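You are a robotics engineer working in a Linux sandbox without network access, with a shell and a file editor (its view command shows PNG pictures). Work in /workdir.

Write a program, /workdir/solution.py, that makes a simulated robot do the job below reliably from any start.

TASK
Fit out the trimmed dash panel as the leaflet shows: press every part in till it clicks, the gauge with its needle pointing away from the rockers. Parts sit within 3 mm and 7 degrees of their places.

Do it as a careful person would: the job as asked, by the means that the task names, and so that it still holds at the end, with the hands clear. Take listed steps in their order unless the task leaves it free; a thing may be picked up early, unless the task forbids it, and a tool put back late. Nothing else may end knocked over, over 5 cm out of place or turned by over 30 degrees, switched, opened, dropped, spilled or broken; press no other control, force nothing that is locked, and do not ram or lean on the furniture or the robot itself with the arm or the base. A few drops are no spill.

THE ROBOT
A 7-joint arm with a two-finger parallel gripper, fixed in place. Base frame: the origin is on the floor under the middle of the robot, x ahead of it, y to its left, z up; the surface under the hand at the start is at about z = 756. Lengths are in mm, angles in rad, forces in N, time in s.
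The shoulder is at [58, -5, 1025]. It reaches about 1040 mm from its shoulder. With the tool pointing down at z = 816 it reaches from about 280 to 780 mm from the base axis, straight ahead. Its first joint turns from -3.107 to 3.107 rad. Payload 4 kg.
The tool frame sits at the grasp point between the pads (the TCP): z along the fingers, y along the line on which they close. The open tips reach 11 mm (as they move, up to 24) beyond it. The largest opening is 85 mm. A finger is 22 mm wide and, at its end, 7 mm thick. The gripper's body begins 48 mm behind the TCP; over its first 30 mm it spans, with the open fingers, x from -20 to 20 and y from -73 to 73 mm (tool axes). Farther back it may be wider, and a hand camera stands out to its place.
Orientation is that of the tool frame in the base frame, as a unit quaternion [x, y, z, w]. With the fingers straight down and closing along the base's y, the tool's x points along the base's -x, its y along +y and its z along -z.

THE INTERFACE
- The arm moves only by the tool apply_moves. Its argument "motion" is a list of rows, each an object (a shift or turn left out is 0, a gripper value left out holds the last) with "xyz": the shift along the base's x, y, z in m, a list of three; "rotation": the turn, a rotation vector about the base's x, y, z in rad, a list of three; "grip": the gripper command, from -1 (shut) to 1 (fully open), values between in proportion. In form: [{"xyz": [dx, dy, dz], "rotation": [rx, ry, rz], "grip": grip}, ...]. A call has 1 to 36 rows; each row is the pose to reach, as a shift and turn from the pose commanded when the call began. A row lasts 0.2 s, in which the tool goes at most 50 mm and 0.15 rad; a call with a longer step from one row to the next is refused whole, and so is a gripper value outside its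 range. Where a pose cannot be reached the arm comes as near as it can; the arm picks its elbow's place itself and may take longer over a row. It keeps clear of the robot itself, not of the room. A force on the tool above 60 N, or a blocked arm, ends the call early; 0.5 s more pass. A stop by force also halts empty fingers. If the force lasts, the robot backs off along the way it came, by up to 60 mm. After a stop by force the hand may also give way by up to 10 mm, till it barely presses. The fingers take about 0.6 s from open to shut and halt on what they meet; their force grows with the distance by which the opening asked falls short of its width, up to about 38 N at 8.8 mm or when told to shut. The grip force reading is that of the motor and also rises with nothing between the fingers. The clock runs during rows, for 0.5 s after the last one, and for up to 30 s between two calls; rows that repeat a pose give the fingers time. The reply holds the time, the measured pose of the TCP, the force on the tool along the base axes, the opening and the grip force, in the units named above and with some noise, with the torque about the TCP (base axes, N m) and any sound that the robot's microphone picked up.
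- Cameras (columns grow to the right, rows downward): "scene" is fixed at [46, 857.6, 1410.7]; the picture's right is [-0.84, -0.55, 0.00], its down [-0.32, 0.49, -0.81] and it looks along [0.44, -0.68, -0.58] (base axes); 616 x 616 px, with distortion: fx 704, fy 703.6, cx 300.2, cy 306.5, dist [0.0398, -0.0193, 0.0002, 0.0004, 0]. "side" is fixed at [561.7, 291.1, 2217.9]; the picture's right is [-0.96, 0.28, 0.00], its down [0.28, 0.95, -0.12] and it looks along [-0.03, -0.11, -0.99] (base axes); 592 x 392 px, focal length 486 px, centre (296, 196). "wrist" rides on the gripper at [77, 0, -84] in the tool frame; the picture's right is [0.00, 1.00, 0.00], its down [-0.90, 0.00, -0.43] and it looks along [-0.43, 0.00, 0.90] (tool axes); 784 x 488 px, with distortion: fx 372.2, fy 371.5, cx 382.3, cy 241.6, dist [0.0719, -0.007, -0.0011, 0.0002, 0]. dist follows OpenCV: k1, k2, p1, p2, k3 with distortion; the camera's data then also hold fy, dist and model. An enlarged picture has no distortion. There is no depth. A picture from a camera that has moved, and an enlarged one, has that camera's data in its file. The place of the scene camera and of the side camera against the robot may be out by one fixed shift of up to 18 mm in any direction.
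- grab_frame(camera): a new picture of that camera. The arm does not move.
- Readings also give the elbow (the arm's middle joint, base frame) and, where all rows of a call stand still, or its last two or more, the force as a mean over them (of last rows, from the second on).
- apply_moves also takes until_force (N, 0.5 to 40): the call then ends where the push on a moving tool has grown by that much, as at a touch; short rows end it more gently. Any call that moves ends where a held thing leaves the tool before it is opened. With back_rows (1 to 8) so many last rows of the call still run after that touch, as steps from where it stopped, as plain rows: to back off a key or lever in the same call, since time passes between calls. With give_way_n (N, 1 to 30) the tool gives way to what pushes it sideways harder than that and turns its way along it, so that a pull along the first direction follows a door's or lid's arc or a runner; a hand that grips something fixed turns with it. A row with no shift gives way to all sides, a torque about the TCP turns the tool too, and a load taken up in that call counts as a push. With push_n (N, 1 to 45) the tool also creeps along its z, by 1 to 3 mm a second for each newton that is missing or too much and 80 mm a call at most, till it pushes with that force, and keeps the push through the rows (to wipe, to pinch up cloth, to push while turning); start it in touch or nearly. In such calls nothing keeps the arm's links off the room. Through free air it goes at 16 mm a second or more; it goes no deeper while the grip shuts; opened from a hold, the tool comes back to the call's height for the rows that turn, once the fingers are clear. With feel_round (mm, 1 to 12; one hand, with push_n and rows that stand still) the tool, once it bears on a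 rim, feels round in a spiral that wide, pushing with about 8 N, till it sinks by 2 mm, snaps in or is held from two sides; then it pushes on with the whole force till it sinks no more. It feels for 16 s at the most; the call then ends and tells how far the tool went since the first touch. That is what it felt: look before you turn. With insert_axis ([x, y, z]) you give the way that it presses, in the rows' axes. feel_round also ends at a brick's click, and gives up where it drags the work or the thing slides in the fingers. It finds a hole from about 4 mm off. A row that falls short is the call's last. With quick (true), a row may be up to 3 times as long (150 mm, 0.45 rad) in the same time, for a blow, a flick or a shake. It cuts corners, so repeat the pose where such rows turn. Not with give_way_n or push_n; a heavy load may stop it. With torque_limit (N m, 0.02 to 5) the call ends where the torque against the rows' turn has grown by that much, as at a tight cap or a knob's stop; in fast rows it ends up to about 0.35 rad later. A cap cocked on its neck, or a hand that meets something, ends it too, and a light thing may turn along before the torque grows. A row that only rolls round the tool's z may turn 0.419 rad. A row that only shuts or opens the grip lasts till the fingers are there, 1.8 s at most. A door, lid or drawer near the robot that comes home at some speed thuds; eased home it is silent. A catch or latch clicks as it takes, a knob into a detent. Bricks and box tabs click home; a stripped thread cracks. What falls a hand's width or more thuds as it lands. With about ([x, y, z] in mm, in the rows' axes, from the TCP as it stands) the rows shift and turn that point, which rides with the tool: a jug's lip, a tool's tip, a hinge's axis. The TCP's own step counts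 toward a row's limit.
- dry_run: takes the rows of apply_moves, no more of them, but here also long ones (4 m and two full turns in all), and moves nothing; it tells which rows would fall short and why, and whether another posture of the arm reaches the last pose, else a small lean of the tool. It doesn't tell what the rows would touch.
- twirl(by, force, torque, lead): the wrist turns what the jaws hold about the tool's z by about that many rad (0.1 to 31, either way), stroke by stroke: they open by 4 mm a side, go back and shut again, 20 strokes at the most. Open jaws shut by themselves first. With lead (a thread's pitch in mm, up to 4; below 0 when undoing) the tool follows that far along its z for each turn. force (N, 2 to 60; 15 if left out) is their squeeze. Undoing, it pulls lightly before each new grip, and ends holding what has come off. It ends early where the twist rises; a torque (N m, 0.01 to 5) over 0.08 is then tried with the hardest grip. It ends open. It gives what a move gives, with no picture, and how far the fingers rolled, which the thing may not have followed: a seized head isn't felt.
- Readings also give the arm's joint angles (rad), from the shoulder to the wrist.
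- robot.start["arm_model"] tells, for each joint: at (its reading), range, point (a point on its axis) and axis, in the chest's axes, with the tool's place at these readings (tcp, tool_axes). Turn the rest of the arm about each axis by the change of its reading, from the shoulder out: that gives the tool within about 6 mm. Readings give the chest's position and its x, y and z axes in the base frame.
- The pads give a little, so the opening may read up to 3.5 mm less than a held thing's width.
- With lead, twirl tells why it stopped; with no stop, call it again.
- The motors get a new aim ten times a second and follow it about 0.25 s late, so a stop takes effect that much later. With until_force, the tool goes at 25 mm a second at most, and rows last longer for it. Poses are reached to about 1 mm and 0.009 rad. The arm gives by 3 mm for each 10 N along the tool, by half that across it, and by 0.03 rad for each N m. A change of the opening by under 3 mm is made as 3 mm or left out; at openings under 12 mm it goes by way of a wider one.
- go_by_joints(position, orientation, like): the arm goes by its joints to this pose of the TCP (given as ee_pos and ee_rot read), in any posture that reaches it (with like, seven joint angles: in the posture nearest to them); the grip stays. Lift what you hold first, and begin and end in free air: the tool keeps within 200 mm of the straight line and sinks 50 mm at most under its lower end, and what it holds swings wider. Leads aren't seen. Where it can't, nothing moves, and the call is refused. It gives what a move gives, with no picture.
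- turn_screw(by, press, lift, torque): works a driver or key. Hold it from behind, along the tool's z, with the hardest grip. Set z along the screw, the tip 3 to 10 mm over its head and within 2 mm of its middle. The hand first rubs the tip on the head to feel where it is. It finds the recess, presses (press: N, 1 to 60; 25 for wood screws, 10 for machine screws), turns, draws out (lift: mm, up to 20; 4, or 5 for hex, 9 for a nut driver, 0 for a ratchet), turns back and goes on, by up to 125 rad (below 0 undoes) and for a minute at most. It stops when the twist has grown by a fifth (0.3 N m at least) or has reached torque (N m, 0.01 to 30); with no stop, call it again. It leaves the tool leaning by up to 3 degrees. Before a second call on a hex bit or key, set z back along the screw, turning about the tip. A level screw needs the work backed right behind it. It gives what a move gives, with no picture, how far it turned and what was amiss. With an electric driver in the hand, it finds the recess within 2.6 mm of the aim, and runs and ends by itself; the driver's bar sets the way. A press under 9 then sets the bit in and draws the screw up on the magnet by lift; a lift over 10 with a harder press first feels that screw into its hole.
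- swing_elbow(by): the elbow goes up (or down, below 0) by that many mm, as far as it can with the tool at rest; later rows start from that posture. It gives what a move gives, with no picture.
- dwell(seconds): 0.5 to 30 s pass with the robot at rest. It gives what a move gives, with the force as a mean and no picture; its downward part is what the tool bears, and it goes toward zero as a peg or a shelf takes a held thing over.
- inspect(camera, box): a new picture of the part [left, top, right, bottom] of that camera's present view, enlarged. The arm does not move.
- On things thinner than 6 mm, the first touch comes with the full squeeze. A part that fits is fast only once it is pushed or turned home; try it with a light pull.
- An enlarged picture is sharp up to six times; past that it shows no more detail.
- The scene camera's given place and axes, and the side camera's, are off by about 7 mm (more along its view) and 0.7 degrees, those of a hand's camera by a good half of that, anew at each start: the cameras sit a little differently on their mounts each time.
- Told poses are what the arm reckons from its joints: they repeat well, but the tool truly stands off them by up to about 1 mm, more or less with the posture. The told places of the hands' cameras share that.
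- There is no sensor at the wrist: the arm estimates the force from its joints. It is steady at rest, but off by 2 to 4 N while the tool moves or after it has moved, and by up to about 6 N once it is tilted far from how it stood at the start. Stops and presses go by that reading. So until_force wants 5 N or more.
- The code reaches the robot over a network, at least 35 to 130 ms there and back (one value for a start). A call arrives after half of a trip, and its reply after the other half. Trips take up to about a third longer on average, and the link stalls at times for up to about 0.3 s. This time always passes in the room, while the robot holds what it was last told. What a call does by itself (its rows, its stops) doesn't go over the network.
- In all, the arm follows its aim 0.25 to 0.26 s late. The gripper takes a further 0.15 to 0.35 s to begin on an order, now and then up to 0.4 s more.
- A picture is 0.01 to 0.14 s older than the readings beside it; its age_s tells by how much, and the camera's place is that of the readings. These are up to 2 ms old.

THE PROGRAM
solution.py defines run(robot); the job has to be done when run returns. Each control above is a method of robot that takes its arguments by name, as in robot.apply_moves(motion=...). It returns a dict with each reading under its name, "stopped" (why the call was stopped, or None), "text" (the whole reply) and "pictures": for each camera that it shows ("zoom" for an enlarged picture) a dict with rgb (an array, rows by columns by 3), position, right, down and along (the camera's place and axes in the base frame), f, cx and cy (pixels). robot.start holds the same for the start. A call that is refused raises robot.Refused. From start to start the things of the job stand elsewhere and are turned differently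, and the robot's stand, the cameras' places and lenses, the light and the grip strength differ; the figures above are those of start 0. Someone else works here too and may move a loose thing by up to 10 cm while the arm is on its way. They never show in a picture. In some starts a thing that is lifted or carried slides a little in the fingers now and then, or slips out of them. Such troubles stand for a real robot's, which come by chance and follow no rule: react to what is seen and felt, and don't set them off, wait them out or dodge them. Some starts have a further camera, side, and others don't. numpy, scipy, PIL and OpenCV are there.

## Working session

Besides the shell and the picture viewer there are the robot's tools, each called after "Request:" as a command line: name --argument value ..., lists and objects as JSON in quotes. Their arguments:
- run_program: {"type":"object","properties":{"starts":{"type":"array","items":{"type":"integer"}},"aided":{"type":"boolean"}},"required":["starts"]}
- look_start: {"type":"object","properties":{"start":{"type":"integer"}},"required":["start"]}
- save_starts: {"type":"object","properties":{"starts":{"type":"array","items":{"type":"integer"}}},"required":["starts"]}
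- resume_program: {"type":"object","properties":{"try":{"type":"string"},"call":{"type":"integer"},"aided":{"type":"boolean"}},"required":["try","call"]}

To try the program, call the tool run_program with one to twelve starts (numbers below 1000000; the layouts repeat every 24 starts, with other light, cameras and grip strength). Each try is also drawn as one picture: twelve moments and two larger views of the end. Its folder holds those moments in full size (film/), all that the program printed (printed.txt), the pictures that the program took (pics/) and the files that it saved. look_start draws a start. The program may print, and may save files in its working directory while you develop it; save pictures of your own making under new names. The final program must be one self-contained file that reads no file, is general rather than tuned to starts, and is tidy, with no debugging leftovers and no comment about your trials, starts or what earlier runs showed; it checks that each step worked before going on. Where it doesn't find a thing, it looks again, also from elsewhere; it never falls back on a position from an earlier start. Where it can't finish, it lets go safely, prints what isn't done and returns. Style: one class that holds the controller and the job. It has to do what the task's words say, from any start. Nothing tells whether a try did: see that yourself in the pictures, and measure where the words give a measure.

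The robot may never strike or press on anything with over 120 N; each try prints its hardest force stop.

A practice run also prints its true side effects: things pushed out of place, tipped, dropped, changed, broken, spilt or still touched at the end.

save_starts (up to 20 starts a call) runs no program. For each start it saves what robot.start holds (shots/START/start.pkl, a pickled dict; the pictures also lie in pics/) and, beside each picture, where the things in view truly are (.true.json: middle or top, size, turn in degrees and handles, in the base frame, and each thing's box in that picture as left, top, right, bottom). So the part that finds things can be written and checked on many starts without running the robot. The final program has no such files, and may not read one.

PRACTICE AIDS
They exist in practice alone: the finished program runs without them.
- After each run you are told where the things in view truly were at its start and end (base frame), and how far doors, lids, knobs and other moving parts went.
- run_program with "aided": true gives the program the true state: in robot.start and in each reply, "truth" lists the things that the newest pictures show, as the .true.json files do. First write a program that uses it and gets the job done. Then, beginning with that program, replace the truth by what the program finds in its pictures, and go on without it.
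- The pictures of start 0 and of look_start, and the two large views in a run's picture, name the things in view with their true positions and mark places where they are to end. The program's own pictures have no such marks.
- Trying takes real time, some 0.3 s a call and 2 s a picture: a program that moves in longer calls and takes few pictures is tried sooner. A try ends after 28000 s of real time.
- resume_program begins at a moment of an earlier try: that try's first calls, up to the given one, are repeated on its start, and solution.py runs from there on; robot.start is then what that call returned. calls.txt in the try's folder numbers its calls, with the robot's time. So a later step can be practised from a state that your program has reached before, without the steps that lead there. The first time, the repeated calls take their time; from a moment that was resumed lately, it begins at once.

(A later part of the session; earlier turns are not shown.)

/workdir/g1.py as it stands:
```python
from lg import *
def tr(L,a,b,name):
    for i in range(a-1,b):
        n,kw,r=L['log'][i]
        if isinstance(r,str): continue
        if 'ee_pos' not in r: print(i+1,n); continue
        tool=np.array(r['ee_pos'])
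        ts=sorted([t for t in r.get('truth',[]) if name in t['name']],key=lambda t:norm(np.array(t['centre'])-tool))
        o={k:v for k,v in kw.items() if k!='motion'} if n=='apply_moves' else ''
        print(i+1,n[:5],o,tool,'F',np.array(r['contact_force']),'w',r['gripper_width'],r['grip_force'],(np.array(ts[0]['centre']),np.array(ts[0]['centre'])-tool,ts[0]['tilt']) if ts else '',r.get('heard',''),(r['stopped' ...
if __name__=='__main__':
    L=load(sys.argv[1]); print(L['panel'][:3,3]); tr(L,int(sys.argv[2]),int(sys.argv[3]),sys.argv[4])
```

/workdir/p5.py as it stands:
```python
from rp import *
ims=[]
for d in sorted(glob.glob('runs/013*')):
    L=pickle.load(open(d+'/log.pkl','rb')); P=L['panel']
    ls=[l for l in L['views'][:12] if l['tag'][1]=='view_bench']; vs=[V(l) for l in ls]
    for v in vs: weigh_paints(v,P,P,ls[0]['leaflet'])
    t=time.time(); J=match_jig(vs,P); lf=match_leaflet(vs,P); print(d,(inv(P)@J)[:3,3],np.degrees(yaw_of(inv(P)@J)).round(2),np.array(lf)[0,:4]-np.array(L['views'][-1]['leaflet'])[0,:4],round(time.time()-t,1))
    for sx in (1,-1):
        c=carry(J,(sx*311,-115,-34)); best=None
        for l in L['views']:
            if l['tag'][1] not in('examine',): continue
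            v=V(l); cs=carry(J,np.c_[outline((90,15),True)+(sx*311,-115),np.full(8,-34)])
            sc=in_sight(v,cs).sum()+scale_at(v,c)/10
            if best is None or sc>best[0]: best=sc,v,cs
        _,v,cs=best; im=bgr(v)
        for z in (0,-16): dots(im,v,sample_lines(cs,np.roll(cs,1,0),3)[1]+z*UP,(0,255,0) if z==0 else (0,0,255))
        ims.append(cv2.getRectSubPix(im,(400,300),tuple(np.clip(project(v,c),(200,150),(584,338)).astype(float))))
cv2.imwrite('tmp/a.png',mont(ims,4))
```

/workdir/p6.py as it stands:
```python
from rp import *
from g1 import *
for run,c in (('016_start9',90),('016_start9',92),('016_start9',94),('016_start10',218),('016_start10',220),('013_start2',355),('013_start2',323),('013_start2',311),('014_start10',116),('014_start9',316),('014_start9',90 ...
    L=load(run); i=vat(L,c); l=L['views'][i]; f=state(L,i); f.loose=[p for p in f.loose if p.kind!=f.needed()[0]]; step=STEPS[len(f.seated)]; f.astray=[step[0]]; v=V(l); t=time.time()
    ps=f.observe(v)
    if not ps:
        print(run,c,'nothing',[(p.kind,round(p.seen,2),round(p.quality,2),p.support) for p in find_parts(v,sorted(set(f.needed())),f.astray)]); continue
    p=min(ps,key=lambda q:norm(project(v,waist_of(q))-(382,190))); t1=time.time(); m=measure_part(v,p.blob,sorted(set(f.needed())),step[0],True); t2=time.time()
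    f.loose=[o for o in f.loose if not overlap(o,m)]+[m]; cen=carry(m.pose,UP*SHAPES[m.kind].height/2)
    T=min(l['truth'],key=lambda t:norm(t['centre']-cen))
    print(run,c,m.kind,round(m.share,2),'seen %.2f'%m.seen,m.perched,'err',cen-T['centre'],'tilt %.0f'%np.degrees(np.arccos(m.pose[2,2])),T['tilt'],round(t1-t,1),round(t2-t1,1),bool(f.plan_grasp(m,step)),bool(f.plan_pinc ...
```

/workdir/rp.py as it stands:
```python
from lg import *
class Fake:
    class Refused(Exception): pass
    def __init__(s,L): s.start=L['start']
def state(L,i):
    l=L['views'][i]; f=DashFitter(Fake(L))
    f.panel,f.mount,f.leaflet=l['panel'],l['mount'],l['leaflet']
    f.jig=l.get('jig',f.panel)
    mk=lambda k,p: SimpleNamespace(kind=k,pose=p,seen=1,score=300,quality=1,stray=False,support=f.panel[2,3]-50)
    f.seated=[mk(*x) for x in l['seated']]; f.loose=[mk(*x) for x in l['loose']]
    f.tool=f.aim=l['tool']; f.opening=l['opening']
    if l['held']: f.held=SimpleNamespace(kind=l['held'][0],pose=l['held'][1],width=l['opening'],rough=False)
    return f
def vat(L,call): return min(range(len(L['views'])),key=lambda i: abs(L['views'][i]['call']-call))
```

```bash
cd /workdir && cat src/p3.py
```

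```text
# ---------------------------------------------------------------- finding parts

def tones_of(rgb):
    """Brightness, redness and blueness, all as logarithms."""
    red, green, blue = np.moveaxis(np.log(rgb + 12), -1, 0)
    return np.stack([(red + green + blue) / 3, red - green, blue - green], -1)


def sketch(view, shape, frame, corner, step, size):
    """A small picture of a part that holds each cell's paint by its number, or -1."""
    cells = (project(view, carry(frame, shape.rings[:, ::1 if shape.square else 2])) - corner) / step
    bands = np.arange(len(shape.paints))
    from_above = carry(inv(frame), view.camera[:3, 3])[2] > shape.waist[2]
    image = np.full((3 * size, 3 * size), -1, np.int16)
    for band in bands if from_above else bands[::-1]:
        fill(image, 3 * cells[band:band + 2], list(PAINTS).index(shape.paints[band]))
    return image[::3, ::3]


def overlay(image, mask):
    """The sum of an image under a mask, for each place of the mask."""
    return cv2.filter2D(image, -1, mask.astype(np.float32), borderType=cv2.BORDER_CONSTANT)


def likeness(tones, paint):
    """How well tones, taken against the table's, agree with a paint: 0 to 1."""
    brightness, redness, blueness = np.moveaxis(tones, -1, 0)
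    result = np.zeros(brightness.shape, np.float32)
    for darkest, brightest, first, last, spread in PAINTS[paint]:
        red, blue = redness - first[0], blueness - first[1]
        run_red, run_blue = last[0] - first[0], last[1] - first[1]
        along = np.clip((red * run_red + blue * run_blue) / (run_red ** 2 + run_blue ** 2), 0, 1)
        tint = ((red - along * run_red) ** 2 + (blue - along * run_blue) ** 2) / spread ** 2
        light = (brightness - np.clip(brightness, darkest, brightest)) ** 2 / 0.1 ** 2
        result = np.maximum(result, np.exp(-0.5 * (tint + light)))
    return result


def map_backdrop(view, panel, jig, leaflet, seated):
    """What the bare bench would show: a number for each pixel, and for each number a height and paints."""
    pixels = np.dstack(np.meshgrid(*(np.arange(0.5, side, 2) for side in view.size)))
    rays, face = rays_of(view, pixels).astype(np.float32), panel[2, 3]
    table = face - TABLE_DEPTH

    def within(obstacle):
        return block_distances(at_height(view, rays, obstacle[2]), [obstacle])[0][..., 0] < 0

    def meets(obstacle):
        return ray_hits(view.camera[:3, 3], rays, obstacle, table, 2.5)

    layers = [(True, table, ('table', 'black', 'grey')), (within(block(jig, *TABLE)), table, ('table',))]
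    layers += [(meets(obstacle), table, tuple(PAINTS)) for obstacle in leaflet]
    layers += [(meets(block(jig, *row[:5])), face + row[4], row[5]) for row in FIXTURES]
    layers += [(within(block(panel, 0, 0, 140, 75, 0, 17)), face, ('grey',))]
    numbers, surfaces = np.zeros(rays.shape[:2], np.uint8), []
    for region, *surface in layers:
        numbers[region] = len(surfaces)
        surfaces.append(surface)
    numbers = cv2.resize(numbers, view.size.tolist(), interpolation=cv2.INTER_NEAREST)
    solids = [(carry(panel, hole_corners(step)), ('table', 'jig', 'black', 'grey')) for step in STEPS]
    for part in seated:
        shape = SHAPES[part.kind]
        solids.append((carry(part.pose, shape.rings[STEM:]), (*shape.paints, 'grey', *MIRRORED * ('chrome' in shape.paints[:-1]))))
    for corners, paints in solids:
        fill_solid(numbers, view, corners, len(surfaces), 1.5)
        surfaces.append((face, paints))
    return numbers, surfaces


def marks_on_face(tones, on_face, scale):
    """How far each pixel is darker than the soft shade on the panel's face, and creamier than the face: 0 to 1."""
    if on_face.sum() < 5000:
        return 0.0, 0.0
    brightness = tones[..., 0]
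    levels = np.clip(100 * np.where(on_face, brightness, np.median(brightness[on_face])) + 100, 0, 255)
    around = cv2.medianBlur(levels.astype(np.uint8), 2 * min(int(30 * scale), 100) + 1) / np.float32(100) - 1
    cream = brightness + 4 * (tones[..., 1] - tones[..., 2])
    return (on_face * np.clip((around - brightness - 0.3) / 0.12, 0, 1),
            on_face * np.clip((cream - np.percentile(cream[on_face], 80) - 0.1) / 0.08, 0, 1))


def weigh_paints(view, panel, jig, leaflet, seated=()):
    """Store in the view how far each pixel agrees with the bare bench, and speaks for each paint."""
    numbers, surfaces = map_backdrop(view, panel, jig, leaflet, seated)
    tones, free = tones_of(cv2.GaussianBlur(view.rgb, (0, 0), 0.7)), view.cover == 0
    on_table, on_face = (free & np.array([paints == (paint,) for _, paints in surfaces])[numbers]
                         for paint in ('table', 'grey'))
    if on_table.sum() > 0.3 * on_face.sum():
        tones -= np.median(tones[on_table], 0)
    elif on_face.any():
        tones -= np.median(tones[on_face], 0) - PANEL_TONE
    likes = {paint: likeness(tones, paint) for paint in PAINTS}
    darker, creamier = marks_on_face(tones, on_face, scale_at(view, panel[:3, 3]))
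    white = np.maximum(likes['white'], view.rgb.min(2) > 248)
    likes['white'] = np.where(on_face, creamier * white, white).astype(np.float32)
    usual = {**likes, 'grey': (likes['grey'] * (1 - darker) * (1 - creamier)).astype(np.float32)}
    view.bare = np.max([like * np.array([paint in paints for _, paints in surfaces])[numbers]
                        for paint, like in usual.items()], 0)
    view.evidence = {paint: free * (like - view.bare - 0.3 * (1 - np.maximum(like, view.bare)))
                     for paint, like in likes.items() if paint not in ('table', 'jig', 'chrome')}
    view.support = np.array([height for height, _ in surfaces], np.float32)[numbers]
    view.table_like, view.bench = likes['table'], bench_blocks(jig)


def match_patch(views, frame, reach, regions, yaws, step):
    """Score and pose of a patch that hides the table, near a frame. regions(x, y) gives it and its surround."""
    points = plan_points(frame, *reach, step)
    image = sum(sample((1 - 2 * view.table_like) * (view.cover == 0) * (view.support < frame[2, 3] + 40),
                       project(view, points)) for view in views)
    templates = []
    for yaw in np.radians(yaws):
        x, y, _ = np.moveaxis(plan_points(level((0, 0, 0), -yaw), *reach, step), -1, 0)
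        patch, around = regions(x, y)
        templates.append((yaw, patch / patch.sum() - (around & ~patch) / (around & ~patch).sum()))
    score, point, yaw = best_match(np.pad(np.clip(image, -1, 1)[1:-1], ((1, 1), (0, 0))), points, templates)
    return score, level(point, yaw_of(frame) + yaw)


def match_leaflet(views, panel):
    """The blocks of the leaflet, from where the table ends behind the panel, or None."""
    def regions(x, y):
        beyond = abs(x) - LEAFLET_WIDTH / 2
        return (beyond < 0) & (abs(y - 15) < 15), (beyond < 30) & (abs(y) < 30)

    behind = panel @ level((0, 250, -TABLE_DEPTH))
    score, foot = match_patch(views, behind, (620, 150), regions, np.arange(-21, 22, 1.5), 4)
    return leaflet_blocks(foot, LEAFLET_WIDTH / 2 + 10) if score > 1.0 else None


def match_jig(views, panel):
    """The frame of the jig, in which the panel may lie turned a little, from the strips beside it."""
    middle_x, middle_y, half_x, half_y, top, _ = STRIPS[0]

    def regions(x, y):
        beyond = np.maximum(abs(abs(x) - middle_x) - half_x, abs(y) - half_y)
        return beyond < 0, beyond < 8

    between = panel @ level((0, middle_y, (top - TABLE_DEPTH) / 2))
    _, frame = match_patch(views, between, (430, 45), regions, np.arange(-1.6, 1.7, 0.2), 1.2)
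    return level(panel[:3, 3], yaw_of(frame))


def rest_poses(shape, tipped):
    """The poses in which a part can rest on the plane z = 0, with its waist over the origin."""
    spins = np.radians(np.arange(0, 180, 15)) if shape.square else [0.0]
    turns = [turn(spin * UP) for spin in spins]
    if tipped:
        slope = np.arctan2(shape.halves[HEAD, 0] - shape.halves[STEM, 0], shape.stem_length - 1)
        turns += [axes @ turn([np.pi, 0, 0]) for axes in turns]
        turns += [turn(heading * UP) @ turn([0, np.pi / 2 - droop, 0]) @ turn(side * UP)
                  for heading in np.radians(np.arange(0, 360, 20))
                  for droop, side in ((slope, 0), (slope, np.pi / 2) if shape.square else (0, 0))]
    return [pose(axes, (*-(axes @ shape.waist)[:2], -(shape.corners @ axes[2]).min())) for axes in turns]


def supports_under(view, ray):
    """The heights, of the table and of the panel, at which a part seen along this ray may stand."""
    table, panel = view.bench[0], view.bench[-1]
    sight = at_height(view, ray, table[2] + np.arange(16, 70, 3)[:, None])
    open_sight = np.maximum(*block_distances(sight, view.bench)).min() > 0
    near_panel = block_distances(sight[-1], [panel])[0][0] < 25
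    return [table[2]] * int(open_sight) + [panel[2]] * int(near_panel or not open_sight)


def cut_patch(view, point, radius, cell):
    """The evidence in a weighed view within a radius of a point, in cells of about this width."""
    scale = scale_at(view, point)
    step = max(1.0, cell * scale)
    offsets = step * np.arange(-int(radius * scale / step), int(radius * scale / step) + 1)
    pixels = project(view, point) + np.dstack(np.meshgrid(offsets, offsets))
    return SimpleNamespace(view=view, step=step, pixels=pixels, cell_area=(step / scale) ** 2,
                           evidence={paint: sample(image, pixels) for paint, image in view.evidence.items()})


def paint_scores(patch, shape, frame):
    """For each cell, the area that speaks for a part that looks like this with its waist there.

    Also returns the sketch of the part.
    """
    waist, radius = carry(frame, shape.waist), norm(shape.corners - shape.waist, axis=1).max()
    reach = int((1.35 * radius + 3) * scale_at(patch.view, waist) / patch.step)
    corner = project(patch.view, waist) - reach * patch.step
    image = sketch(patch.view, shape, frame, corner, patch.step, 2 * reach + 1)
    told = [(number, paint) for number, paint in enumerate(PAINTS) if paint in patch.evidence and paint in shape.paints]
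    return patch.cell_area * sum(overlay(patch.evidence[paint], image == number) for number, paint in told), image


def explain_blob(view, blob, kinds, astray):
    """Parts that could make a blob of pixels, the likeliest first.

    Most kinds stand upright on the lowest surface there; those that are astray may rest anyhow, on any.
    """
    rows, columns = np.nonzero(blob)
    ray = rays_of(view, (columns.mean(), rows.mean()))
    supports = supports_under(view, ray)
    middle = at_height(view, ray, supports[0] + 18)
    patch = cut_patch(view, middle, max(np.ptp(rows), np.ptp(columns)) / 2 / scale_at(view, middle) + 30, 1.2)
    free = (sample(view.cover, patch.pixels, 255) == 0).astype(np.float32)
    near = cv2.dilate(sample(blob.astype(np.uint8), patch.pixels), np.ones((9, 9))) > 0
    shown = {paint for paint, image in patch.evidence.items() if np.sum(image[near] > 0.4) * patch.cell_area > 12}

    def match(shape, rest, support):
        frame = shifted(rest, (*at_height(view, ray, support + 18)[:2], support))
        scores, image = paint_scores(patch, shape, frame)
        best = np.unravel_index((near * scores).argmax(), scores.shape)
        told = (image >= 0) & (image != list(PAINTS).index('chrome'))
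        seen, waist = overlay(free, told)[best], carry(frame, shape.waist)
        odds = 0.93 ** (int(rest[2, 2] < 0.9) + int(support > supports[0]))
        return SimpleNamespace(
            kind=shape.kind, support=support, stray=odds < 1, score=scores[best] * odds,
            quality=scores[best] / patch.cell_area / max(seen, 1), seen=seen / max(told.sum(), 1),
            pose=shifted(frame, at_height(view, rays_of(view, patch.pixels[best]), waist[2]) - waist))

    guesses = []
    for kind in kinds:
        shape = SHAPES[kind]
        for rest in rest_poses(shape, kind in astray):
            if shape.paints[-2] in shown or rest[2, 2] < -0.9 and shown & set(shape.paints[:HEAD]):
                guesses += [match(shape, rest, support) for support in supports[:None if kind in astray else 1]]
    return sorted(guesses, key=lambda guess: -guess.score)


def find_parts(view, kinds, astray):
    """The parts of these kinds in a weighed view."""
    strange = np.max(list(view.evidence.values()), 0) > 0.5
    strange = cv2.morphologyEx(strange.astype(np.uint8), cv2.MORPH_OPEN, np.ones((3, 3)))
    parts = []
    for _ in range(40):
        count, labels = cv2.connectedComponents(cv2.dilate(strange, np.ones((7, 7))))
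        sizes = np.bincount(labels[strange > 0], minlength=count)
        blob = (labels == sizes.argmax()) & (strange > 0)
        if sizes.max() < max(20, 25 * (view.focal[0] / (view.camera[2, 3] - view.support.min())) ** 2):
            break
        guesses = explain_blob(view, blob, kinds, astray)
        part = guesses[0] if guesses else None
        if part and part.score > 25 and part.quality > (0.1 if part.kind in astray else 0.25):
            parts.append(part)
            fill_solid(strange, view, carry(part.pose, SHAPES[part.kind].corners), 0, 3)
            part.blob = blob & (strange == 0)
            if strange[blob].sum() < 0.9 * sizes.max():
                continue
        strange[blob] = 0
    return parts


def has_gone(view, part):
    """Whether a weighed view shows the bare bench where a part was."""
    shape = SHAPES[part.kind]
    head = carry(part.pose, shape.waist + shape.rings[HEAD] * [0.6, 0.6, 0])
    pixels = project(view, head)[None]
    return (in_sight(view, head).all() and sample(view.bare, pixels).mean() > 0.8
            and sample(view.support, pixels).max() < part.support + 20)


def upright_freedoms(shape, shift, spin):
    """The ways in which a part that stands on a level surface can be off."""
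    shifts = [shift_along((1, 0, 0), shift), shift_along((0, 1, 0), shift), shift_along(UP, 0.3)]
    return shifts + [turn_about(UP, spin)] * shape.square


def settle(view, shape, frame, support):
    """An upright part's pose slid along the line of sight till it stands on its support."""
    sight = carry(frame, shape.waist) - view.camera[:3, 3]
    return shifted(frame, sight * (support - frame[2, 3]) / sight[2])


def measure_upright(view, close, blob, kinds):
    """Of the upright parts that could make a blob, the one whose edges fit a close view best, measured."""
    guesses, fits = explain_blob(view, blob, kinds, ()), []
    for guess in guesses:
        shape = SHAPES[guess.kind]
        if guess.score >= 0.6 * guesses[0].score and sum(fit.kind == guess.kind for fit in fits) < 2:
            frame, guess.share = fit_part([close], shape, guess.pose, upright_freedoms(shape, 2, 0.12))
            guess.pose = with_needle(close, shape, settle(close, shape, frame, guess.support))
            guess.sight = unit(waist_of(guess) - close.camera[:3, 3])
            fits.append(guess)
    return max(fits, key=lambda fit: fit.share + 0.5 * fit.score / guesses[0].score, default=None)


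def all_turns(shape):
    """Axes spread evenly over all the ways in which a part can be turned."""
    return [turn(heading * UP) @ turn([0, tilt, 0]) @ turn(spin * UP)
            for tilt in np.linspace(0, np.pi, 9)
            for heading in np.linspace(0, 2 * np.pi, max(1, round(16 * np.sin(tilt))), endpoint=False)
            for spin in (np.radians(np.arange(0, 180, 30)) if shape.square else [0.0])]


def guess_poses(views, shape, place):
    """Scores and poses, the best first, that a part near a place could have by its paints in several views."""
    table, offsets = views[0].bench[0][2], np.arange(-54, 55, 3)
    points = grid(place[0] + offsets, place[1] + offsets, table + np.arange(6, 95, 3))
    patches = [cut_patch(view, place, 110, 1.6) for view in views]
    cells = [np.round((project(patch.view, points) - patch.pixels[0, 0]) / patch.step).astype(int)
             .clip(0, len(patch.pixels) - 1) @ [1, len(patch.pixels)] for patch in patches]
    strange = [np.max(list(patch.evidence.values()), 0).clip(0, 1) * patch.cell_area for patch in patches]
    nearness, guesses = 1 - 0.003 * norm((points - place)[:, :2], axis=1), []
    for axes in all_turns(shape):
        frame, total = pose(axes, place - axes @ shape.waist), 0
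        for patch, cell, unexplained in zip(patches, cells, strange):
            scores, image = paint_scores(patch, shape, frame)
            around = (cv2.dilate(image, np.ones((5, 5))) >= 0) & (image < 0)
            total = total + (scores - 0.5 * overlay(unexplained, around)).ravel()[cell]
        total = total * nearness * (points[:, 2] + ((shape.corners - shape.waist) @ axes[2]).min() > table - 5)
        guesses.append((total.max(), shifted(frame, points[total.argmax()] - place)))
    return sorted(guesses, key=lambda guess: -guess[0])


def measure_stray(views, closes, kind, place, seated):
    """A part that may rest anyhow near a place, from weighed views and close ones; it may prove another colour."""
    shape, panel = SHAPES[kind], views[0].bench[-1]

    def past_panel(view, points):
        crossings = at_height(view, points - view.camera[:3, 3], panel[2])
        hidden = (points[:, 2] < panel[2] - 5) & (block_distances(crossings, [panel])[0][:, 0] < 0)
        return in_sight(view, points) & ~hidden

    def fit(frame, doubt):
        frame, share = fit_part(closes, shape, frame, all_freedoms(doubt, 0.07 * doubt), past_panel)
        return frame, share * all(norm(carry(frame, shape.waist) - waist_of(part)) > 8 for part in seated)

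    guesses = guess_poses(views, shape, place)
    found = carry(guesses[0][1], shape.waist)
    if norm(found - place) > 20:
        guesses = guess_poses(views, shape, found)
    fits, tilts, best = [], [], max(guesses[0][0], 1)
    for score, frame in guesses:
        tilts.append(round(frame[2, 2], 1))
        if not fits or score > 0.5 * best and tilts.count(tilts[-1]) <= 4:
            frame, share = fit(frame, 2)
            fits.append((share + 0.3 * score / best, frame))
    frame, share = fit(max(fits, key=lambda entry: entry[0])[1], 1)
    patches = [cut_patch(view, carry(frame, shape.waist), 45, 1.2) for view in views]
    scores = {other: np.mean([np.take(paint_scores(patch, SHAPES[other], frame)[0], patch.pixels.size // 4)
                              for patch in patches])
              for other in SHAPES if other.split()[-1] == kind.split()[-1]}
    kind = max(scores, key=lambda other: scores[other] + 5 * (other == kind))
    return SimpleNamespace(kind=kind, pose=with_needle(closes[-1], shape, frame), share=share, stray=True,
                           support=carry(frame, shape.corners)[:, 2].min(), score=scores[kind], seen=1, quality=1)


def with_needle(view, shape, frame):
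    """A gauge's pose turned so that its y runs along the needle, where that shows."""
    if shape.kind != 'gauge' or carry(inv(frame), view.camera[:3, 3])[2] < shape.height + 10:
        return frame
    angles, radii = np.meshgrid(np.radians(np.arange(360)), np.arange(5, 15.0))
    dial = np.dstack([-radii * np.sin(angles), radii * np.cos(angles), 0 * radii + shape.height + 0.3])
    red, _, blue = np.moveaxis(sample(view.rgb, project(view, carry(frame, dial))), -1, 0)
    orange = (red - blue).mean(0)
    pull = np.maximum(orange - (orange.max() + np.median(orange)) / 2, 0) @ np.exp(1j * angles[0])
    return frame @ level((0, 0, 0), np.angle(pull))
```

```bash
cd /workdir && cat src/p5.py
```

```text
class DashFitter:
    """Holds the robot, what is known of the bench, and the job. A move that fails raises RuntimeError."""

    def __init__(self, robot):
        self.robot = robot
        self.clicked = False
        self.note(robot.start)
        self.aim = self.tool
        joints = np.array(robot.start['arm_model']['point'])
        self.shoulder = np.add(robot.start['chest position'], [*joints[0, :2], joints[1, 2]])
        self.mount = pose(turn([0, -CAMERA_PITCH, 0]) @ turn(np.pi / 2 * UP), CAMERA_PLACE)
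        self.told_mount = self.mount
        self.panel = None
        self.jig = None
        self.leaflet = None
        self.loose = []
        self.seated = []
        self.held = None
        self.last_seen = None
        self.astray = []
        self.failed = []
        self.random = np.random.default_rng(0)

    # ------------------------------------------------------------ moving

    def note(self, reply):
        self.reply = reply
        self.tool = pose(Rotation.from_quat(reply['ee_rot']).as_matrix(), reply['ee_pos'])
        self.opening = reply['gripper_width']
        for sound in re.findall('snap|pop', reply.get('heard', '')):
            self.clicked = sound == 'snap'

    def follow(self, path, opening=None, **options):
        """Pass through these poses, one to a row; tells whether nothing stopped the tool."""
        grip = {} if opening is None else {'grip': float(np.clip(2 * opening / FULL_OPENING - 1, -1, 1))}
        for rows in np.array_split(path, -(-len(path) // 36)):
            shifts, turns = (rows[:, :3, 3] - self.aim[:3, 3]) / 1000, turn_between(self.aim, rows)
            self.note(self.robot.apply_moves(
                motion=[{'xyz': shift.tolist(), 'rotation': rotation.tolist(), **grip}
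                        for shift, rotation in zip(shifts, turns)], **options))
            self.aim = self.tool if self.reply['stopped'] else rows[-1]
            if self.reply['stopped']:
                return False
        return True

    def line(self, goal, step=30.0):
        """A straight path from the pose aimed at to a goal."""
        shift, rotation = goal[:3, 3] - self.aim[:3, 3], turn_between(self.aim, goal)
        count = int(max(norm(shift) / step, norm(rotation) / 0.12)) + 1
        shares = np.arange(1, count + 1)[:, None] / count
        return pose(turn(shares * rotation) @ self.aim[:3, :3], self.aim[:3, 3] + shares * shift)

    def set_opening(self, opening):
        self.follow(self.aim[None], opening)

    def obstacles(self, without=None):
        """Blocks for the bench, the leaflet and all the parts known, but for one."""
        parts = [part_block(part) for part in self.loose + self.seated if part is not without]
        return bench_blocks(self.jig) + self.leaflet + parts

    def body(self, opening=None):
        """Points on the hand and on what it holds, in the tool's frame."""
        points = hand_points(self.opening if opening is None else opening)
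        if self.held is None:
            return points
        return np.r_[points, carry(self.held.pose, SHAPES[self.held.kind].rings[1:HEAD + 1, ::4].reshape(-1, 3))]

    def bearing(self, positions):
        return np.arctan2(positions[..., 1] - self.shoulder[1], positions[..., 0] - self.shoulder[0])

    def bowed_path(self, goal, bow):
        """A path to a goal that bows aside; the wrist turns the way round that avoids its stop."""
        ends = np.array([self.aim, goal])
        headings, leans = tool_angles(ends)
        rolls = wrap(headings - self.bearing(ends[:, :3, 3]))
        shares = np.linspace(0, 1, 120)
        positions = (ends[0, :3, 3] + np.outer(shares, ends[1, :3, 3] - ends[0, :3, 3])
                     + np.outer(4 * shares * (1 - shares), bow))
        axes = tool_axes(self.bearing(positions) + np.interp(shares, (0, 1), rolls),
                         np.interp(shares, (0, 1), leans))
        cants = turn_between(np.eye(4), np.swapaxes(axes[[0, -1]], 1, 2) @ ends[:, :3, :3])
        axes = axes @ turn(np.linspace(*cants, len(shares)))
        turns = Rotation.from_matrix(axes[1:] @ np.swapaxes(axes[:-1], 1, 2)).magnitude()
        rows = np.cumsum(np.maximum(norm(np.diff(positions, axis=0), axis=1) / 36, turns / 0.105))
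        count = int(rows[-1]) + 1
        chosen = np.searchsorted(rows, np.arange(1, count) * rows[-1] / count) + 1
        return np.r_[pose(axes[chosen], positions[chosen]), goal[None]]

    def route(self, goal, opening):
        """The straightest path to a goal that stays in reach and clear of everything, or None."""
        blocks, body = self.obstacles(), self.body(max(self.opening, opening or 0))
        needed = min(14, clearance(np.array([self.aim, goal]), body, blocks).min() - 1.5)
        outward = unit((self.aim[:3, 3] + goal[:3, 3] - 2 * self.shoulder) * [1, 1, 0])
        bows = grid((0, -40, 40, -100, 100, -180, 180), (0, 25, 60, 130, 220))
        for out, rise in sorted(bows, key=norm):
            path = self.bowed_path(goal, out * outward + rise * UP)
            if (arm_joints(path, self.shoulder, slack=0.12)[1].all()
                    and clearance(path, body, blocks).min() >= needed):
                return path
        return None

    def travel(self, goal, opening=None):
        """Go to a goal through free air, if need be by way of the resting pose."""
        for _ in range(3):
            if abs(self.reply['joint angles'][2]) > 0.9:
                self.note(self.robot.swing_elbow(by=300))
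            path = self.route(goal, opening)
            if path is None:
                path = self.route(self.resting_pose(), opening)
            if path is None or not self.follow(np.r_[path, path[-1:]], opening):
                raise RuntimeError(self.reply['stopped'] or 'no clear way')
            if norm(self.tool[:3, 3] - self.aim[:3, 3]) > 4 or norm(turn_between(self.tool, self.aim)) > 0.04:
                self.aim = self.tool
            if np.allclose(self.aim, goal):
                return
        raise RuntimeError('the arm did not get there')

    def resting_pose(self):
        """High up between the robot and the panel."""
        heading = self.bearing(self.panel[:3, 3])
        position = self.shoulder + 450 * np.array([np.cos(heading), np.sin(heading), 0])
        return pose(tool_axes(heading, 0.1), [*position[:2], self.panel[2, 3] + 250])

    def unwind(self):
        """Bring the arm into its elbow-up posture at the resting pose."""
        goal = self.resting_pose()
        try:
            self.note(self.robot.go_by_joints(
                position=goal[:3, 3].tolist(),
                orientation=Rotation.from_matrix(goal[:3, :3]).as_quat().tolist(),
                like=arm_joints(goal[None], self.shoulder)[0][0].tolist()))
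            self.aim = self.tool if self.reply['stopped'] else goal
        except self.robot.Refused:
            roll = -self.reply['joint angles'][6]
            self.follow(self.line(pose(self.aim[:3, :3], goal[:3, 3])))
            for _ in range(2):
                self.follow(self.line(pose(turn(roll / 2 * UP) @ self.aim[:3, :3], goal[:3, 3])))
            self.follow(self.line(goal))

    def choose(self, tools, costs, body, blocks, least, wanted):
        """Index of the cheapest tool pose that is in reach and clear; a tight one costs more."""
        costs = np.where(arm_joints(tools, self.shoulder)[1], costs, np.inf)
        best, lowest = None, np.inf
        for batch in np.array_split(np.argsort(costs), len(costs) // 24 + 1):
            if costs[batch[0]] >= lowest:
                break
            gaps = clearance(tools[batch], body, blocks)
            totals = np.where(gaps < least, np.inf, costs[batch] + np.maximum(1 - gaps / wanted, 0))
            if totals.min() < lowest:
                best, lowest = batch[totals.argmin()], totals.min()
        return best, lowest

    # ------------------------------------------------------------ looking

    def snapshot(self, box=None):
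        """A view from the wrist camera, or of a box in it enlarged, with the fingers marked."""
        if box is None:
            picture = self.robot.grab_frame(camera='wrist')['pictures']['wrist']
        else:
            picture = self.robot.inspect(camera='wrist', box=box)['pictures']['zoom']
        view = make_view(picture)
        view.tool = pose(view.camera[:3, :3] @ self.told_mount[:3, :3].T, self.tool[:3, 3])
        view.camera, view.opening = view.tool @ self.mount, self.opening
        for piece in hand_pieces(self.opening):
            fill_solid(view.cover, view, carry(view.tool, piece), 255, 0.7)
        return view

    def zoom_on(self, points, margin):
        """An enlarged view of these points and a margin around them."""
        whole = make_view(self.robot.start['pictures']['wrist'], self.tool @ self.mount)
        pixels = project(whole, points)
        low, high = pixels.min(0), pixels.max(0)
        share = np.clip(max((high - low + 2 * margin * scale_at(whole, points[0])) / whole.size), 0.2, 1)
        corner = np.clip((low + high - share * whole.size) / 2, 0, (1 - share) * whole.size)
        return self.snapshot(np.r_[corner, corner + share * whole.size].astype(int).tolist())

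    def aim_camera(self, point, distance, heading, lean):
        """Turn the camera on a point from about this distance, heading and lean, as far as there is room."""
        sight = self.mount[:3, :3] @ unit(np.array([0, -0.14, 1]))
        turns, leans, scales = grid(np.radians(np.arange(-180, 180, 10)), np.arange(0, 0.95, 0.1), (1, 0.8, 1.2)).T
        axes = tool_axes(heading + turns, leans)
        offsets = self.mount[:3, 3] + np.outer(scales * distance, sight)
        tools = pose(axes, point - np.einsum('nij,nj->ni', axes, offsets))
        costs = 0.5 * abs(turns) + abs(leans - lean) + 2 * abs(scales - 1)
        best, _ = self.choose(tools, costs, self.body(FULL_OPENING), self.obstacles(), 20, 30)
        if best is None:
            raise RuntimeError('no room to look')
        self.travel(tools[best], None if self.held else FULL_OPENING)

    def look_at(self, point, distance, heading, lean=0.3):
        self.aim_camera(point, distance, heading, lean)
        return self.snapshot()

    # ------------------------------------------------------------ the panel

    def sight_panel(self):
        """Find the panel roughly, in the pictures of all cameras."""
        middle = [self.shoulder[0] + 340, self.shoulder[1], USUAL_PANEL_HEIGHT]
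        for attempt in range(4):
            for camera in self.robot.start['pictures']:
                picture = (self.robot.grab_frame(camera=camera) if attempt else self.robot.start)['pictures'][camera]
                score, panel = match_panel(make_view(picture), middle, 500, np.radians(np.arange(0, 360, 4)), 5)
                if score > 0.7:
                    self.panel = self.jig = panel
                    self.leaflet = leaflet_blocks(panel @ level((0, 115, -TABLE_DEPTH)), 330)
                    return
            aside = level(self.shoulder, (0.5, -1.0, 0.5, 0)[attempt]) @ level(-self.shoulder)
            self.follow(self.line(aside @ shifted(self.aim, 20 * UP)))
        raise RuntimeError('the panel was not found')

    def calibrate(self):
        """Measure the panel's pose, and how the camera sits on the hand, from several sides."""
        sightings, outward = [], self.bearing(self.panel[:3, 3])
        for side, lean in ((0, 0.45), (-1.7, 0.1), (0, 0), (1.7, 0.1), (0.9, 0.3), (-0.9, 0.3)):
            view = self.look_at(self.panel[:3, 3], 220, outward + side, lean)
            yaws = yaw_of(self.panel) + np.radians(np.arange(-6, 7, 1.5))
            _, panel = match_panel(view, self.panel[:3, 3], 60, yaws, 2.5)
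            panel, share = fit_holes(view, panel, STEPS, all_freedoms(3, 0.015))
            if share > 0.5:
                sightings.append((view, panel))
                self.panel = self.jig = level(panel[:3, 3], yaw_of(panel))
            if len(sightings) == 4:
                break
        if len(sightings) < 3:
            raise RuntimeError('the panel could not be measured')
        self.panel, self.mount = solve_mount(sightings, self.panel, self.mount)
        self.panel, self.mount = solve_mount(sightings, self.panel, self.mount, self.feel_panel())
        self.jig = self.panel

    def feel_panel(self):
        """The height of the panel's face by a light touch between two holes, or None."""
        face = pose(tool_axes(self.bearing(self.panel[:3, 3]) + 0.5, 0),
                    carry(self.panel, (-48, 30, tip_depth(0))))
        self.travel(shifted(face, 35 * UP), 0)
        self.follow(self.line(shifted(face, 9 * UP)))
        touched = not self.follow(self.line(shifted(face, -9 * UP), 2), until_force=6)
        height = self.tool[2, 3] - tip_depth(0)
        self.follow(self.line(shifted(face, 35 * UP)))
        return height if touched else None
```

```bash
cd /workdir && sed -n 1,290p src/p6.py
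```

```text
    # ------------------------------------------------------------ the parts on the bench

    def needed(self):
        """The kinds of the parts still to be fitted, one for each."""
        return [kind for kind, _, _ in STEPS[len(self.seated):]]

    def on_table(self, part):
        return part.support < self.panel[2, 3] - TABLE_DEPTH + 3

    def forget(self, *parts):
        self.loose = [other for other in self.loose if all(other is not part for part in parts)]

    def cover_fitted(self, view):
        for part in self.seated:
            cover_part(view, SHAPES[part.kind], part.pose)

    def remember(self, new):
        """List a part that was seen, unless a known part accounts better for what is in its place.

        A part of a kind that is astray is listed beside those of other kinds, till a close look decides.
        """
        rivals = [old for old in self.loose
                  if overlap(old, new) and (old.kind in self.astray) == (new.kind in self.astray)]
        if not any(new.seen <= min(old.seen, 0.9) if old.kind == new.kind else old.score > new.score
                   for old in rivals):
            self.forget(*rivals)
            self.loose.append(new)

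    def observe(self, view):
        """Bring the list of loose parts up to date with a view; returns the parts found in it."""
        weigh_paints(view, self.panel, self.jig, self.leaflet, self.seated)
        self.loose = [part for part in self.loose if not has_gone(view, part)]
        found = [part for part in find_parts(view, sorted(set(self.needed())), self.astray)
                 if part.seen > 0.4 and (self.on_table(part) or part.kind in self.astray)]
        for part in found:
            self.remember(part)
        return found

    def view_bench(self, x, y, aside=0.0):
        """A view from high above a place given in the panel's frame."""
        return self.look_at(carry(self.panel, (x, y, -35)), 380, yaw_of(self.panel) + np.pi / 2 + aside)

    def survey(self):
        """Look the bench over for the leaflet and the parts."""
        views = [self.view_bench(x, y) for x, y in SURVEY]
        for view in views:
            weigh_paints(view, self.panel, self.jig, self.leaflet)
        self.leaflet = match_leaflet(views, self.panel) or self.leaflet
        self.jig = match_jig(views, self.panel)
        for view in views:
            self.observe(view)

    def search(self):
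        """Views in which to find a missing part: where it was last seen, then all over, from several sides."""
        place = self.last_seen
        for aside in (0, 1.6, -1.6):
            yield self.look_at(place, 300, self.bearing(place) + aside, 0.1)
        for aside in (0, 1.2, -1.2):
            for x, y in SURVEY + FAR_SURVEY:
                yield self.view_bench(x, y, aside)

    def examine(self, part, grasp):
        """Look at an upright part from the side of its grasp; returns what stands there, measured, or None."""
        place = waist_of(part)
        view = self.look_at(place, 175, *(tool_angles(grasp.tool) if grasp else (self.bearing(place), 0)))
        self.forget(part)
        found = [new for new in self.observe(view) if norm(waist_of(new) - place) < 45 and new.blob.any()]
        if not found:
            return None
        nearest = min(found, key=lambda new: norm(waist_of(new) - place))
        close = self.zoom_on(waist_of(nearest)[None], 45)
        part = measure_upright(view, close, nearest.blob, sorted(set(self.needed())))
        return part if part and part.seen > 0.8 and self.on_table(part) else None

    def examine_stray(self, part, aside):
        """Look from three sides at a part that may rest anyhow; returns it, measured."""
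        place, views, closes = waist_of(part), [], []
        for side in (2.1, -2.1, 0):
            views.append(self.look_at(place, 195, self.bearing(place) + aside + side, 0))
            closes.append(self.zoom_on(place[None], 60))
            self.observe(views[-1])
        return measure_stray(views, closes, part.kind, place, self.seated)

    def locate(self, step):
        """Find a loose part for a step and measure it, or return None.

        Places where a look has failed, or where another kind of part seems to be, wait for more of the search.
        """
        kind, search, searched, doubts = step[0], self.search(), 0, []

        def looks(part):
            return sum(norm(waist_of(part) - place) < 20 for place in doubts)

        def doubt(part):
            return looks(part) + any(other.kind != kind and overlap(other, part) for other in self.loose)

        while len(doubts) < 24:
            parts = [part for part in self.loose if part.kind == kind and doubt(part) <= min(searched // 3, 2)]
            parts.sort(key=lambda part: (doubt(part), -min(part.seen * part.quality, 0.45), self.on_table(part)))
            if not parts:
                view, searched, self.astray = next(search, None), searched + 1, [kind]
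                if view is None:
                    break
                self.observe(view)
                continue
            plans = ((part, self.plan_grasp(part, step)) for part in parts)
            part, grasp = next((plan for plan in plans if plan[1] or plan[0].stray), (parts[0], None))
            place, tried = waist_of(part), looks(part)
            if part.stray or self.astray:
                part = self.examine_stray(part, (0, 0.6, -0.6)[tried])
            else:
                part = self.examine(part, grasp)
            if part and part.share > 0.56 - 0.03 * tried:
                self.forget(*(other for other in self.loose if overlap(other, part)))
                self.loose.append(part)
                if part.kind == kind:
                    self.last_seen = waist_of(part)
                    return part
            doubts.append(place)
            self.last_seen = self.last_seen if searched else place
        return None

    def confirm(self, part):
        """Look at a measured part once more, from where the hand is now, and correct its pose."""
        shape = SHAPES[part.kind]
        view = self.zoom_on(carry(part.pose, shape.corners), 15)
        if part.stray:
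            frame, share = fit_part([view], shape, part.pose, all_freedoms(0.7, 0.03))
        else:
            freedoms = upright_freedoms(shape, 0.8, 0.03) + [shift_along(part.sight, 4)]
            frame, share = fit_part([view], shape, part.pose, freedoms)
            near_fixture = block_distances(waist_of(part), bench_blocks(self.jig)[1:])[0].min() < 20
            if not near_fixture or abs(frame[2, 3] - part.support) < 4:
                frame = settle(view, shape, frame, part.support)
        if share < min(0.42, 0.7 * part.share):
            self.forget(part)
            raise RuntimeError(f'the {part.kind} is no longer where it was')
        part.pose = frame

    # ------------------------------------------------------------ picking up

    def seat_of(self, step, panel=None):
        """The pose of a step's part when it is home."""
        kind, x, y = step
        return (self.panel if panel is None else panel) @ level((x, y, -SHAPES[kind].stem_length))

    def plan_grasp(self, part, step):
        """A deep grasp with the hand as nearly along the part as reach and room allow, or None.

        It takes the head and leaves the stem's end free, or takes the stem of a part on its head.
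        """
        shape, axis = SHAPES[part.kind], part.pose[:3, 2]
        ring, middle = (STEM, (shape.stem_length - 8.4) * UP) if axis[2] < -0.8 else (HEAD, shape.waist)
        if abs(axis[2]) < 0.95:
            headings = np.arctan2(axis[1], axis[0]) + np.array([0, np.pi])
        elif shape.square:
            headings = yaw_of(part.pose) + np.arange(4) * np.pi / 2
        else:
            headings = tool_angles(self.aim)[0] + np.radians(np.arange(0, 360, 10))
        bites = (1.5, 4, 6, 8.5) if ring == HEAD else (1.5, 4)
        heading, lean, bite, aside = grid(headings, np.arange(-10, 11) * 0.1, bites, (-6, 0, 6)).T
        axes = tool_axes(heading, lean)
        lengthwise = shape.square & (abs(axes[:, :, 1] @ part.pose[:3, 1]) > 0.7)
        widths = 2 * shape.halves[ring, lengthwise.astype(int)]
        contact = np.c_[aside, 0 * aside, tip_depth(widths) - bite]
        tools = pose(axes, carry(part.pose, middle) - np.einsum('nij,nj->ni', axes, contact))

        # The part's axis in tool axes, and how far the fingertips reach past the contact either way along it.
        across, _, along = (axis @ axes).T
        slant = np.arccos(np.clip(-along, -1, 1))
        toward_foot, toward_top = (11 * abs(across) + side * (aside * across - bite * along) for side in (1, -1))
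        costs = 1.5 * slant + 0.07 * (8.5 - bite) + 0.02 * abs(aside) + 0.15 * (shape.square & ~lengthwise)
        if ring == HEAD:
            costs += 0.6 * (across < -0.55)     # the camera would come down on the panel
            costs += np.interp(middle[2] - toward_foot, (4.5, 5, 7), (0.8, 0.3, 0))
        else:
            costs[toward_top > 7.5] = np.inf
        if axis[2] > 0.95 and (shape.square or part.kind == 'gauge'):
            seats = self.seat_of(step) @ level((0, 0, 0), np.array([0, np.pi][:1 + shape.square]))
            costs += 0.5 * ~np.any([arm_joints(seat @ inv(part.pose) @ tools, self.shoulder)[1] for seat in seats], 0)
        return self.best_grasp(part, tools, widths, costs, rough=False)

    def plan_pinch(self, part):
        """Any hold by which a part can be lifted out of a tight place, or None."""
        heading, lean, cant = grid(np.radians(np.arange(0, 360, 15)), np.arange(-3, 4) * 0.25,
                                   (-0.5, -0.25, 0, 0.25, 0.5)).T
        axes = tool_axes(heading, lean) @ turn(np.outer(cant, (1, 0, 0)))
        corners = carry(part.pose, SHAPES[part.kind].corners)
        corners = corners[corners[:, 2] > corners[:, 2].min() + 0.3 * np.ptp(corners[:, 2])] @ axes
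        contacts = []
        for reach in (corners[..., 1], -corners[..., 1]):
            outermost = reach > reach.max(1, keepdims=True) - 0.3
            contacts.append(np.einsum('nc,nck->nk', outermost, corners) / outermost.sum(1, keepdims=True))
        middle, span = np.mean(contacts, 0), abs(contacts[0] - contacts[1])
        number, bite, aside = grid(range(len(axes)), (0, 2.5, 5), (-9, -5, 0, 5, 9)).T
        number = number.astype(int)
        axes, middle, span = axes[number], middle[number], span[number]
        widths = 2 * np.ceil(span[:, 1] / 2)
        offsets = np.c_[aside, 0 * aside, tip_depth(widths) - span[:, 2] / 2 - bite]
        tools = pose(axes, np.einsum('nij,nj->ni', axes, middle - offsets))
        skew = np.hypot(span[:, 0], span[:, 2]) / widths
        costs = 2 * skew + abs(lean[number]) + abs(cant[number]) - 0.12 * bite + 0.04 * abs(aside)
        return self.best_grasp(part, tools, widths, np.where(abs(aside) + span[:, 0] / 2 < 11, costs, np.inf), True)

    def best_grasp(self, part, tools, widths, costs, rough):
        """The cheapest of these grasps for which there is room, with the opening to go in by, or None."""
        headings = tool_angles(tools)[0]
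        costs = (costs + 0.1 * abs(wrap(headings - self.bearing(tools[:, :3, 3])))
                 + 0.05 * abs(wrap(headings - tool_angles(self.aim)[0])))
        costs[~arm_joints(shifted(tools, 85 * UP), self.shoulder, slack=0.05)[1]] = np.inf
        for tool in self.failed:
            alike = norm(turn_between(tool, tools), axis=1) < 0.35
            costs[alike & (norm(tools[:, :3, 3] - tool[:3, 3], axis=1) < 20)] += 3
        plans, blocks = [], self.obstacles(part)
        for width, gap in grid(np.unique(widths), (5, 2.5)):
            body = np.r_[hand_points(width + 2 * gap), pad_points(width)]
            best, cost = self.choose(tools, np.where(widths == width, costs, np.inf), body, blocks, 0.7, 5)
            plans.append((cost + 0.3 * (gap < 5), best, width + 2 * gap))
        _, best, opening = min(plans, key=lambda plan: plan[0])
        if best is None:
            return None
        return SimpleNamespace(tool=tools[best], width=widths[best], opening=opening, rough=rough)

    def grasp(self, part, step):
        """Close the fingers on a measured part, after a last look from just above it."""
        for _ in range(3):
            failures = sum(norm(tool[:3, 3] - waist_of(part)) < 45 for tool in self.failed)
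            grasp = failures % 4 < 2 and self.plan_grasp(part, step) or self.plan_pinch(part)
            planned = part.pose
            if grasp is None:
                raise RuntimeError(f'no room to grasp the {part.kind}')
            lowest = carry(grasp.tool, hand_points(grasp.opening))[:, 2].min()
            top = carry(part.pose, SHAPES[part.kind].corners)[:, 2].max()
            self.travel(shifted(grasp.tool, (top + 10 - lowest) * UP), grasp.opening)
            if abs(self.opening - grasp.opening) > 2:
                self.set_opening(grasp.opening)
            self.confirm(part)
            goal = part.pose @ inv(planned) @ grasp.tool
            if norm((goal - grasp.tool)[:3, 3]) < 2:
                break
        self.failed.append(goal)
        if not self.follow(self.line(goal, 4), until_force=7):
            raise RuntimeError(f'the fingers met something beside the {part.kind}')
        self.set_opening(0)
        self.forget(part)
        if not (6 if grasp.rough else grasp.width - 4) < self.opening < grasp.width + 2:
            self.set_opening(max(grasp.opening, self.opening + 6))
            raise RuntimeError(f'the fingers did not close on the {part.kind}')
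        self.loose, self.failed = [other for other in self.loose if self.on_table(other)], []
        self.held = SimpleNamespace(kind=part.kind, pose=inv(self.tool) @ part.pose, rough=grasp.rough,
                                    width=self.opening if grasp.rough else grasp.width)
        self.held.pose = squeezed(self.held)

    def check_hold(self):
        if not -4 < self.opening - self.held.width < 2:
            raise RuntimeError(f'the {self.held.kind} has slipped')

    def rise(self, height):
        self.follow(self.line(shifted(self.aim, height * UP), 15))

    def release(self):
        """Open the fingers a little and rise clear."""
        self.last_seen, self.held = carry(self.tool, waist_of(self.held)), None
        self.set_opening(max(self.opening + 6, 14))
        self.rise(40)

    def measure_hold(self, also=np.zeros((0, 3))):
        """See how the part lies in the fingers; returns the enlarged view, which also shows these points."""
        shape = SHAPES[self.held.kind]
        view = self.zoom_on(np.r_[carry(self.tool @ self.held.pose, shape.corners), also], 10)
        ahead, closing, _ = view.tool[:3, :3].T
        frame, fits = view.tool @ self.held.pose, []
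        for slide, doubt in ((0, 1), (3, 3)):
            freedoms = [shift_along(np.cross(closing, UP), doubt), shift_along(closing, 0.5),
                        shift_along(UP, 0.3 + slide), turn_about(closing, 0.04 * doubt)]
            freedoms += [turn_about(frame[:3, 2], 0.02)] * shape.square
            fitted, share = fit_part([view], shape, shifted(frame, -slide * UP), freedoms, between_pads)
            fits.append((share - 0.02 * slide, fitted))
        share, fitted = max(fits, key=lambda fit: fit[0])
        if share > 0.35:
            self.held.pose = inv(view.tool) @ with_needle(view, shape, fitted)
        cover_part(view, shape, view.tool @ self.held.pose)
        return view

    # ------------------------------------------------------------ putting in

    def plan_entry(self, step, panel):
        """The tool's pose with the held part as deep in its hole as the hand can bring it, or None."""
        shape, seat = SHAPES[step[0]], self.seat_of(step, panel)
```

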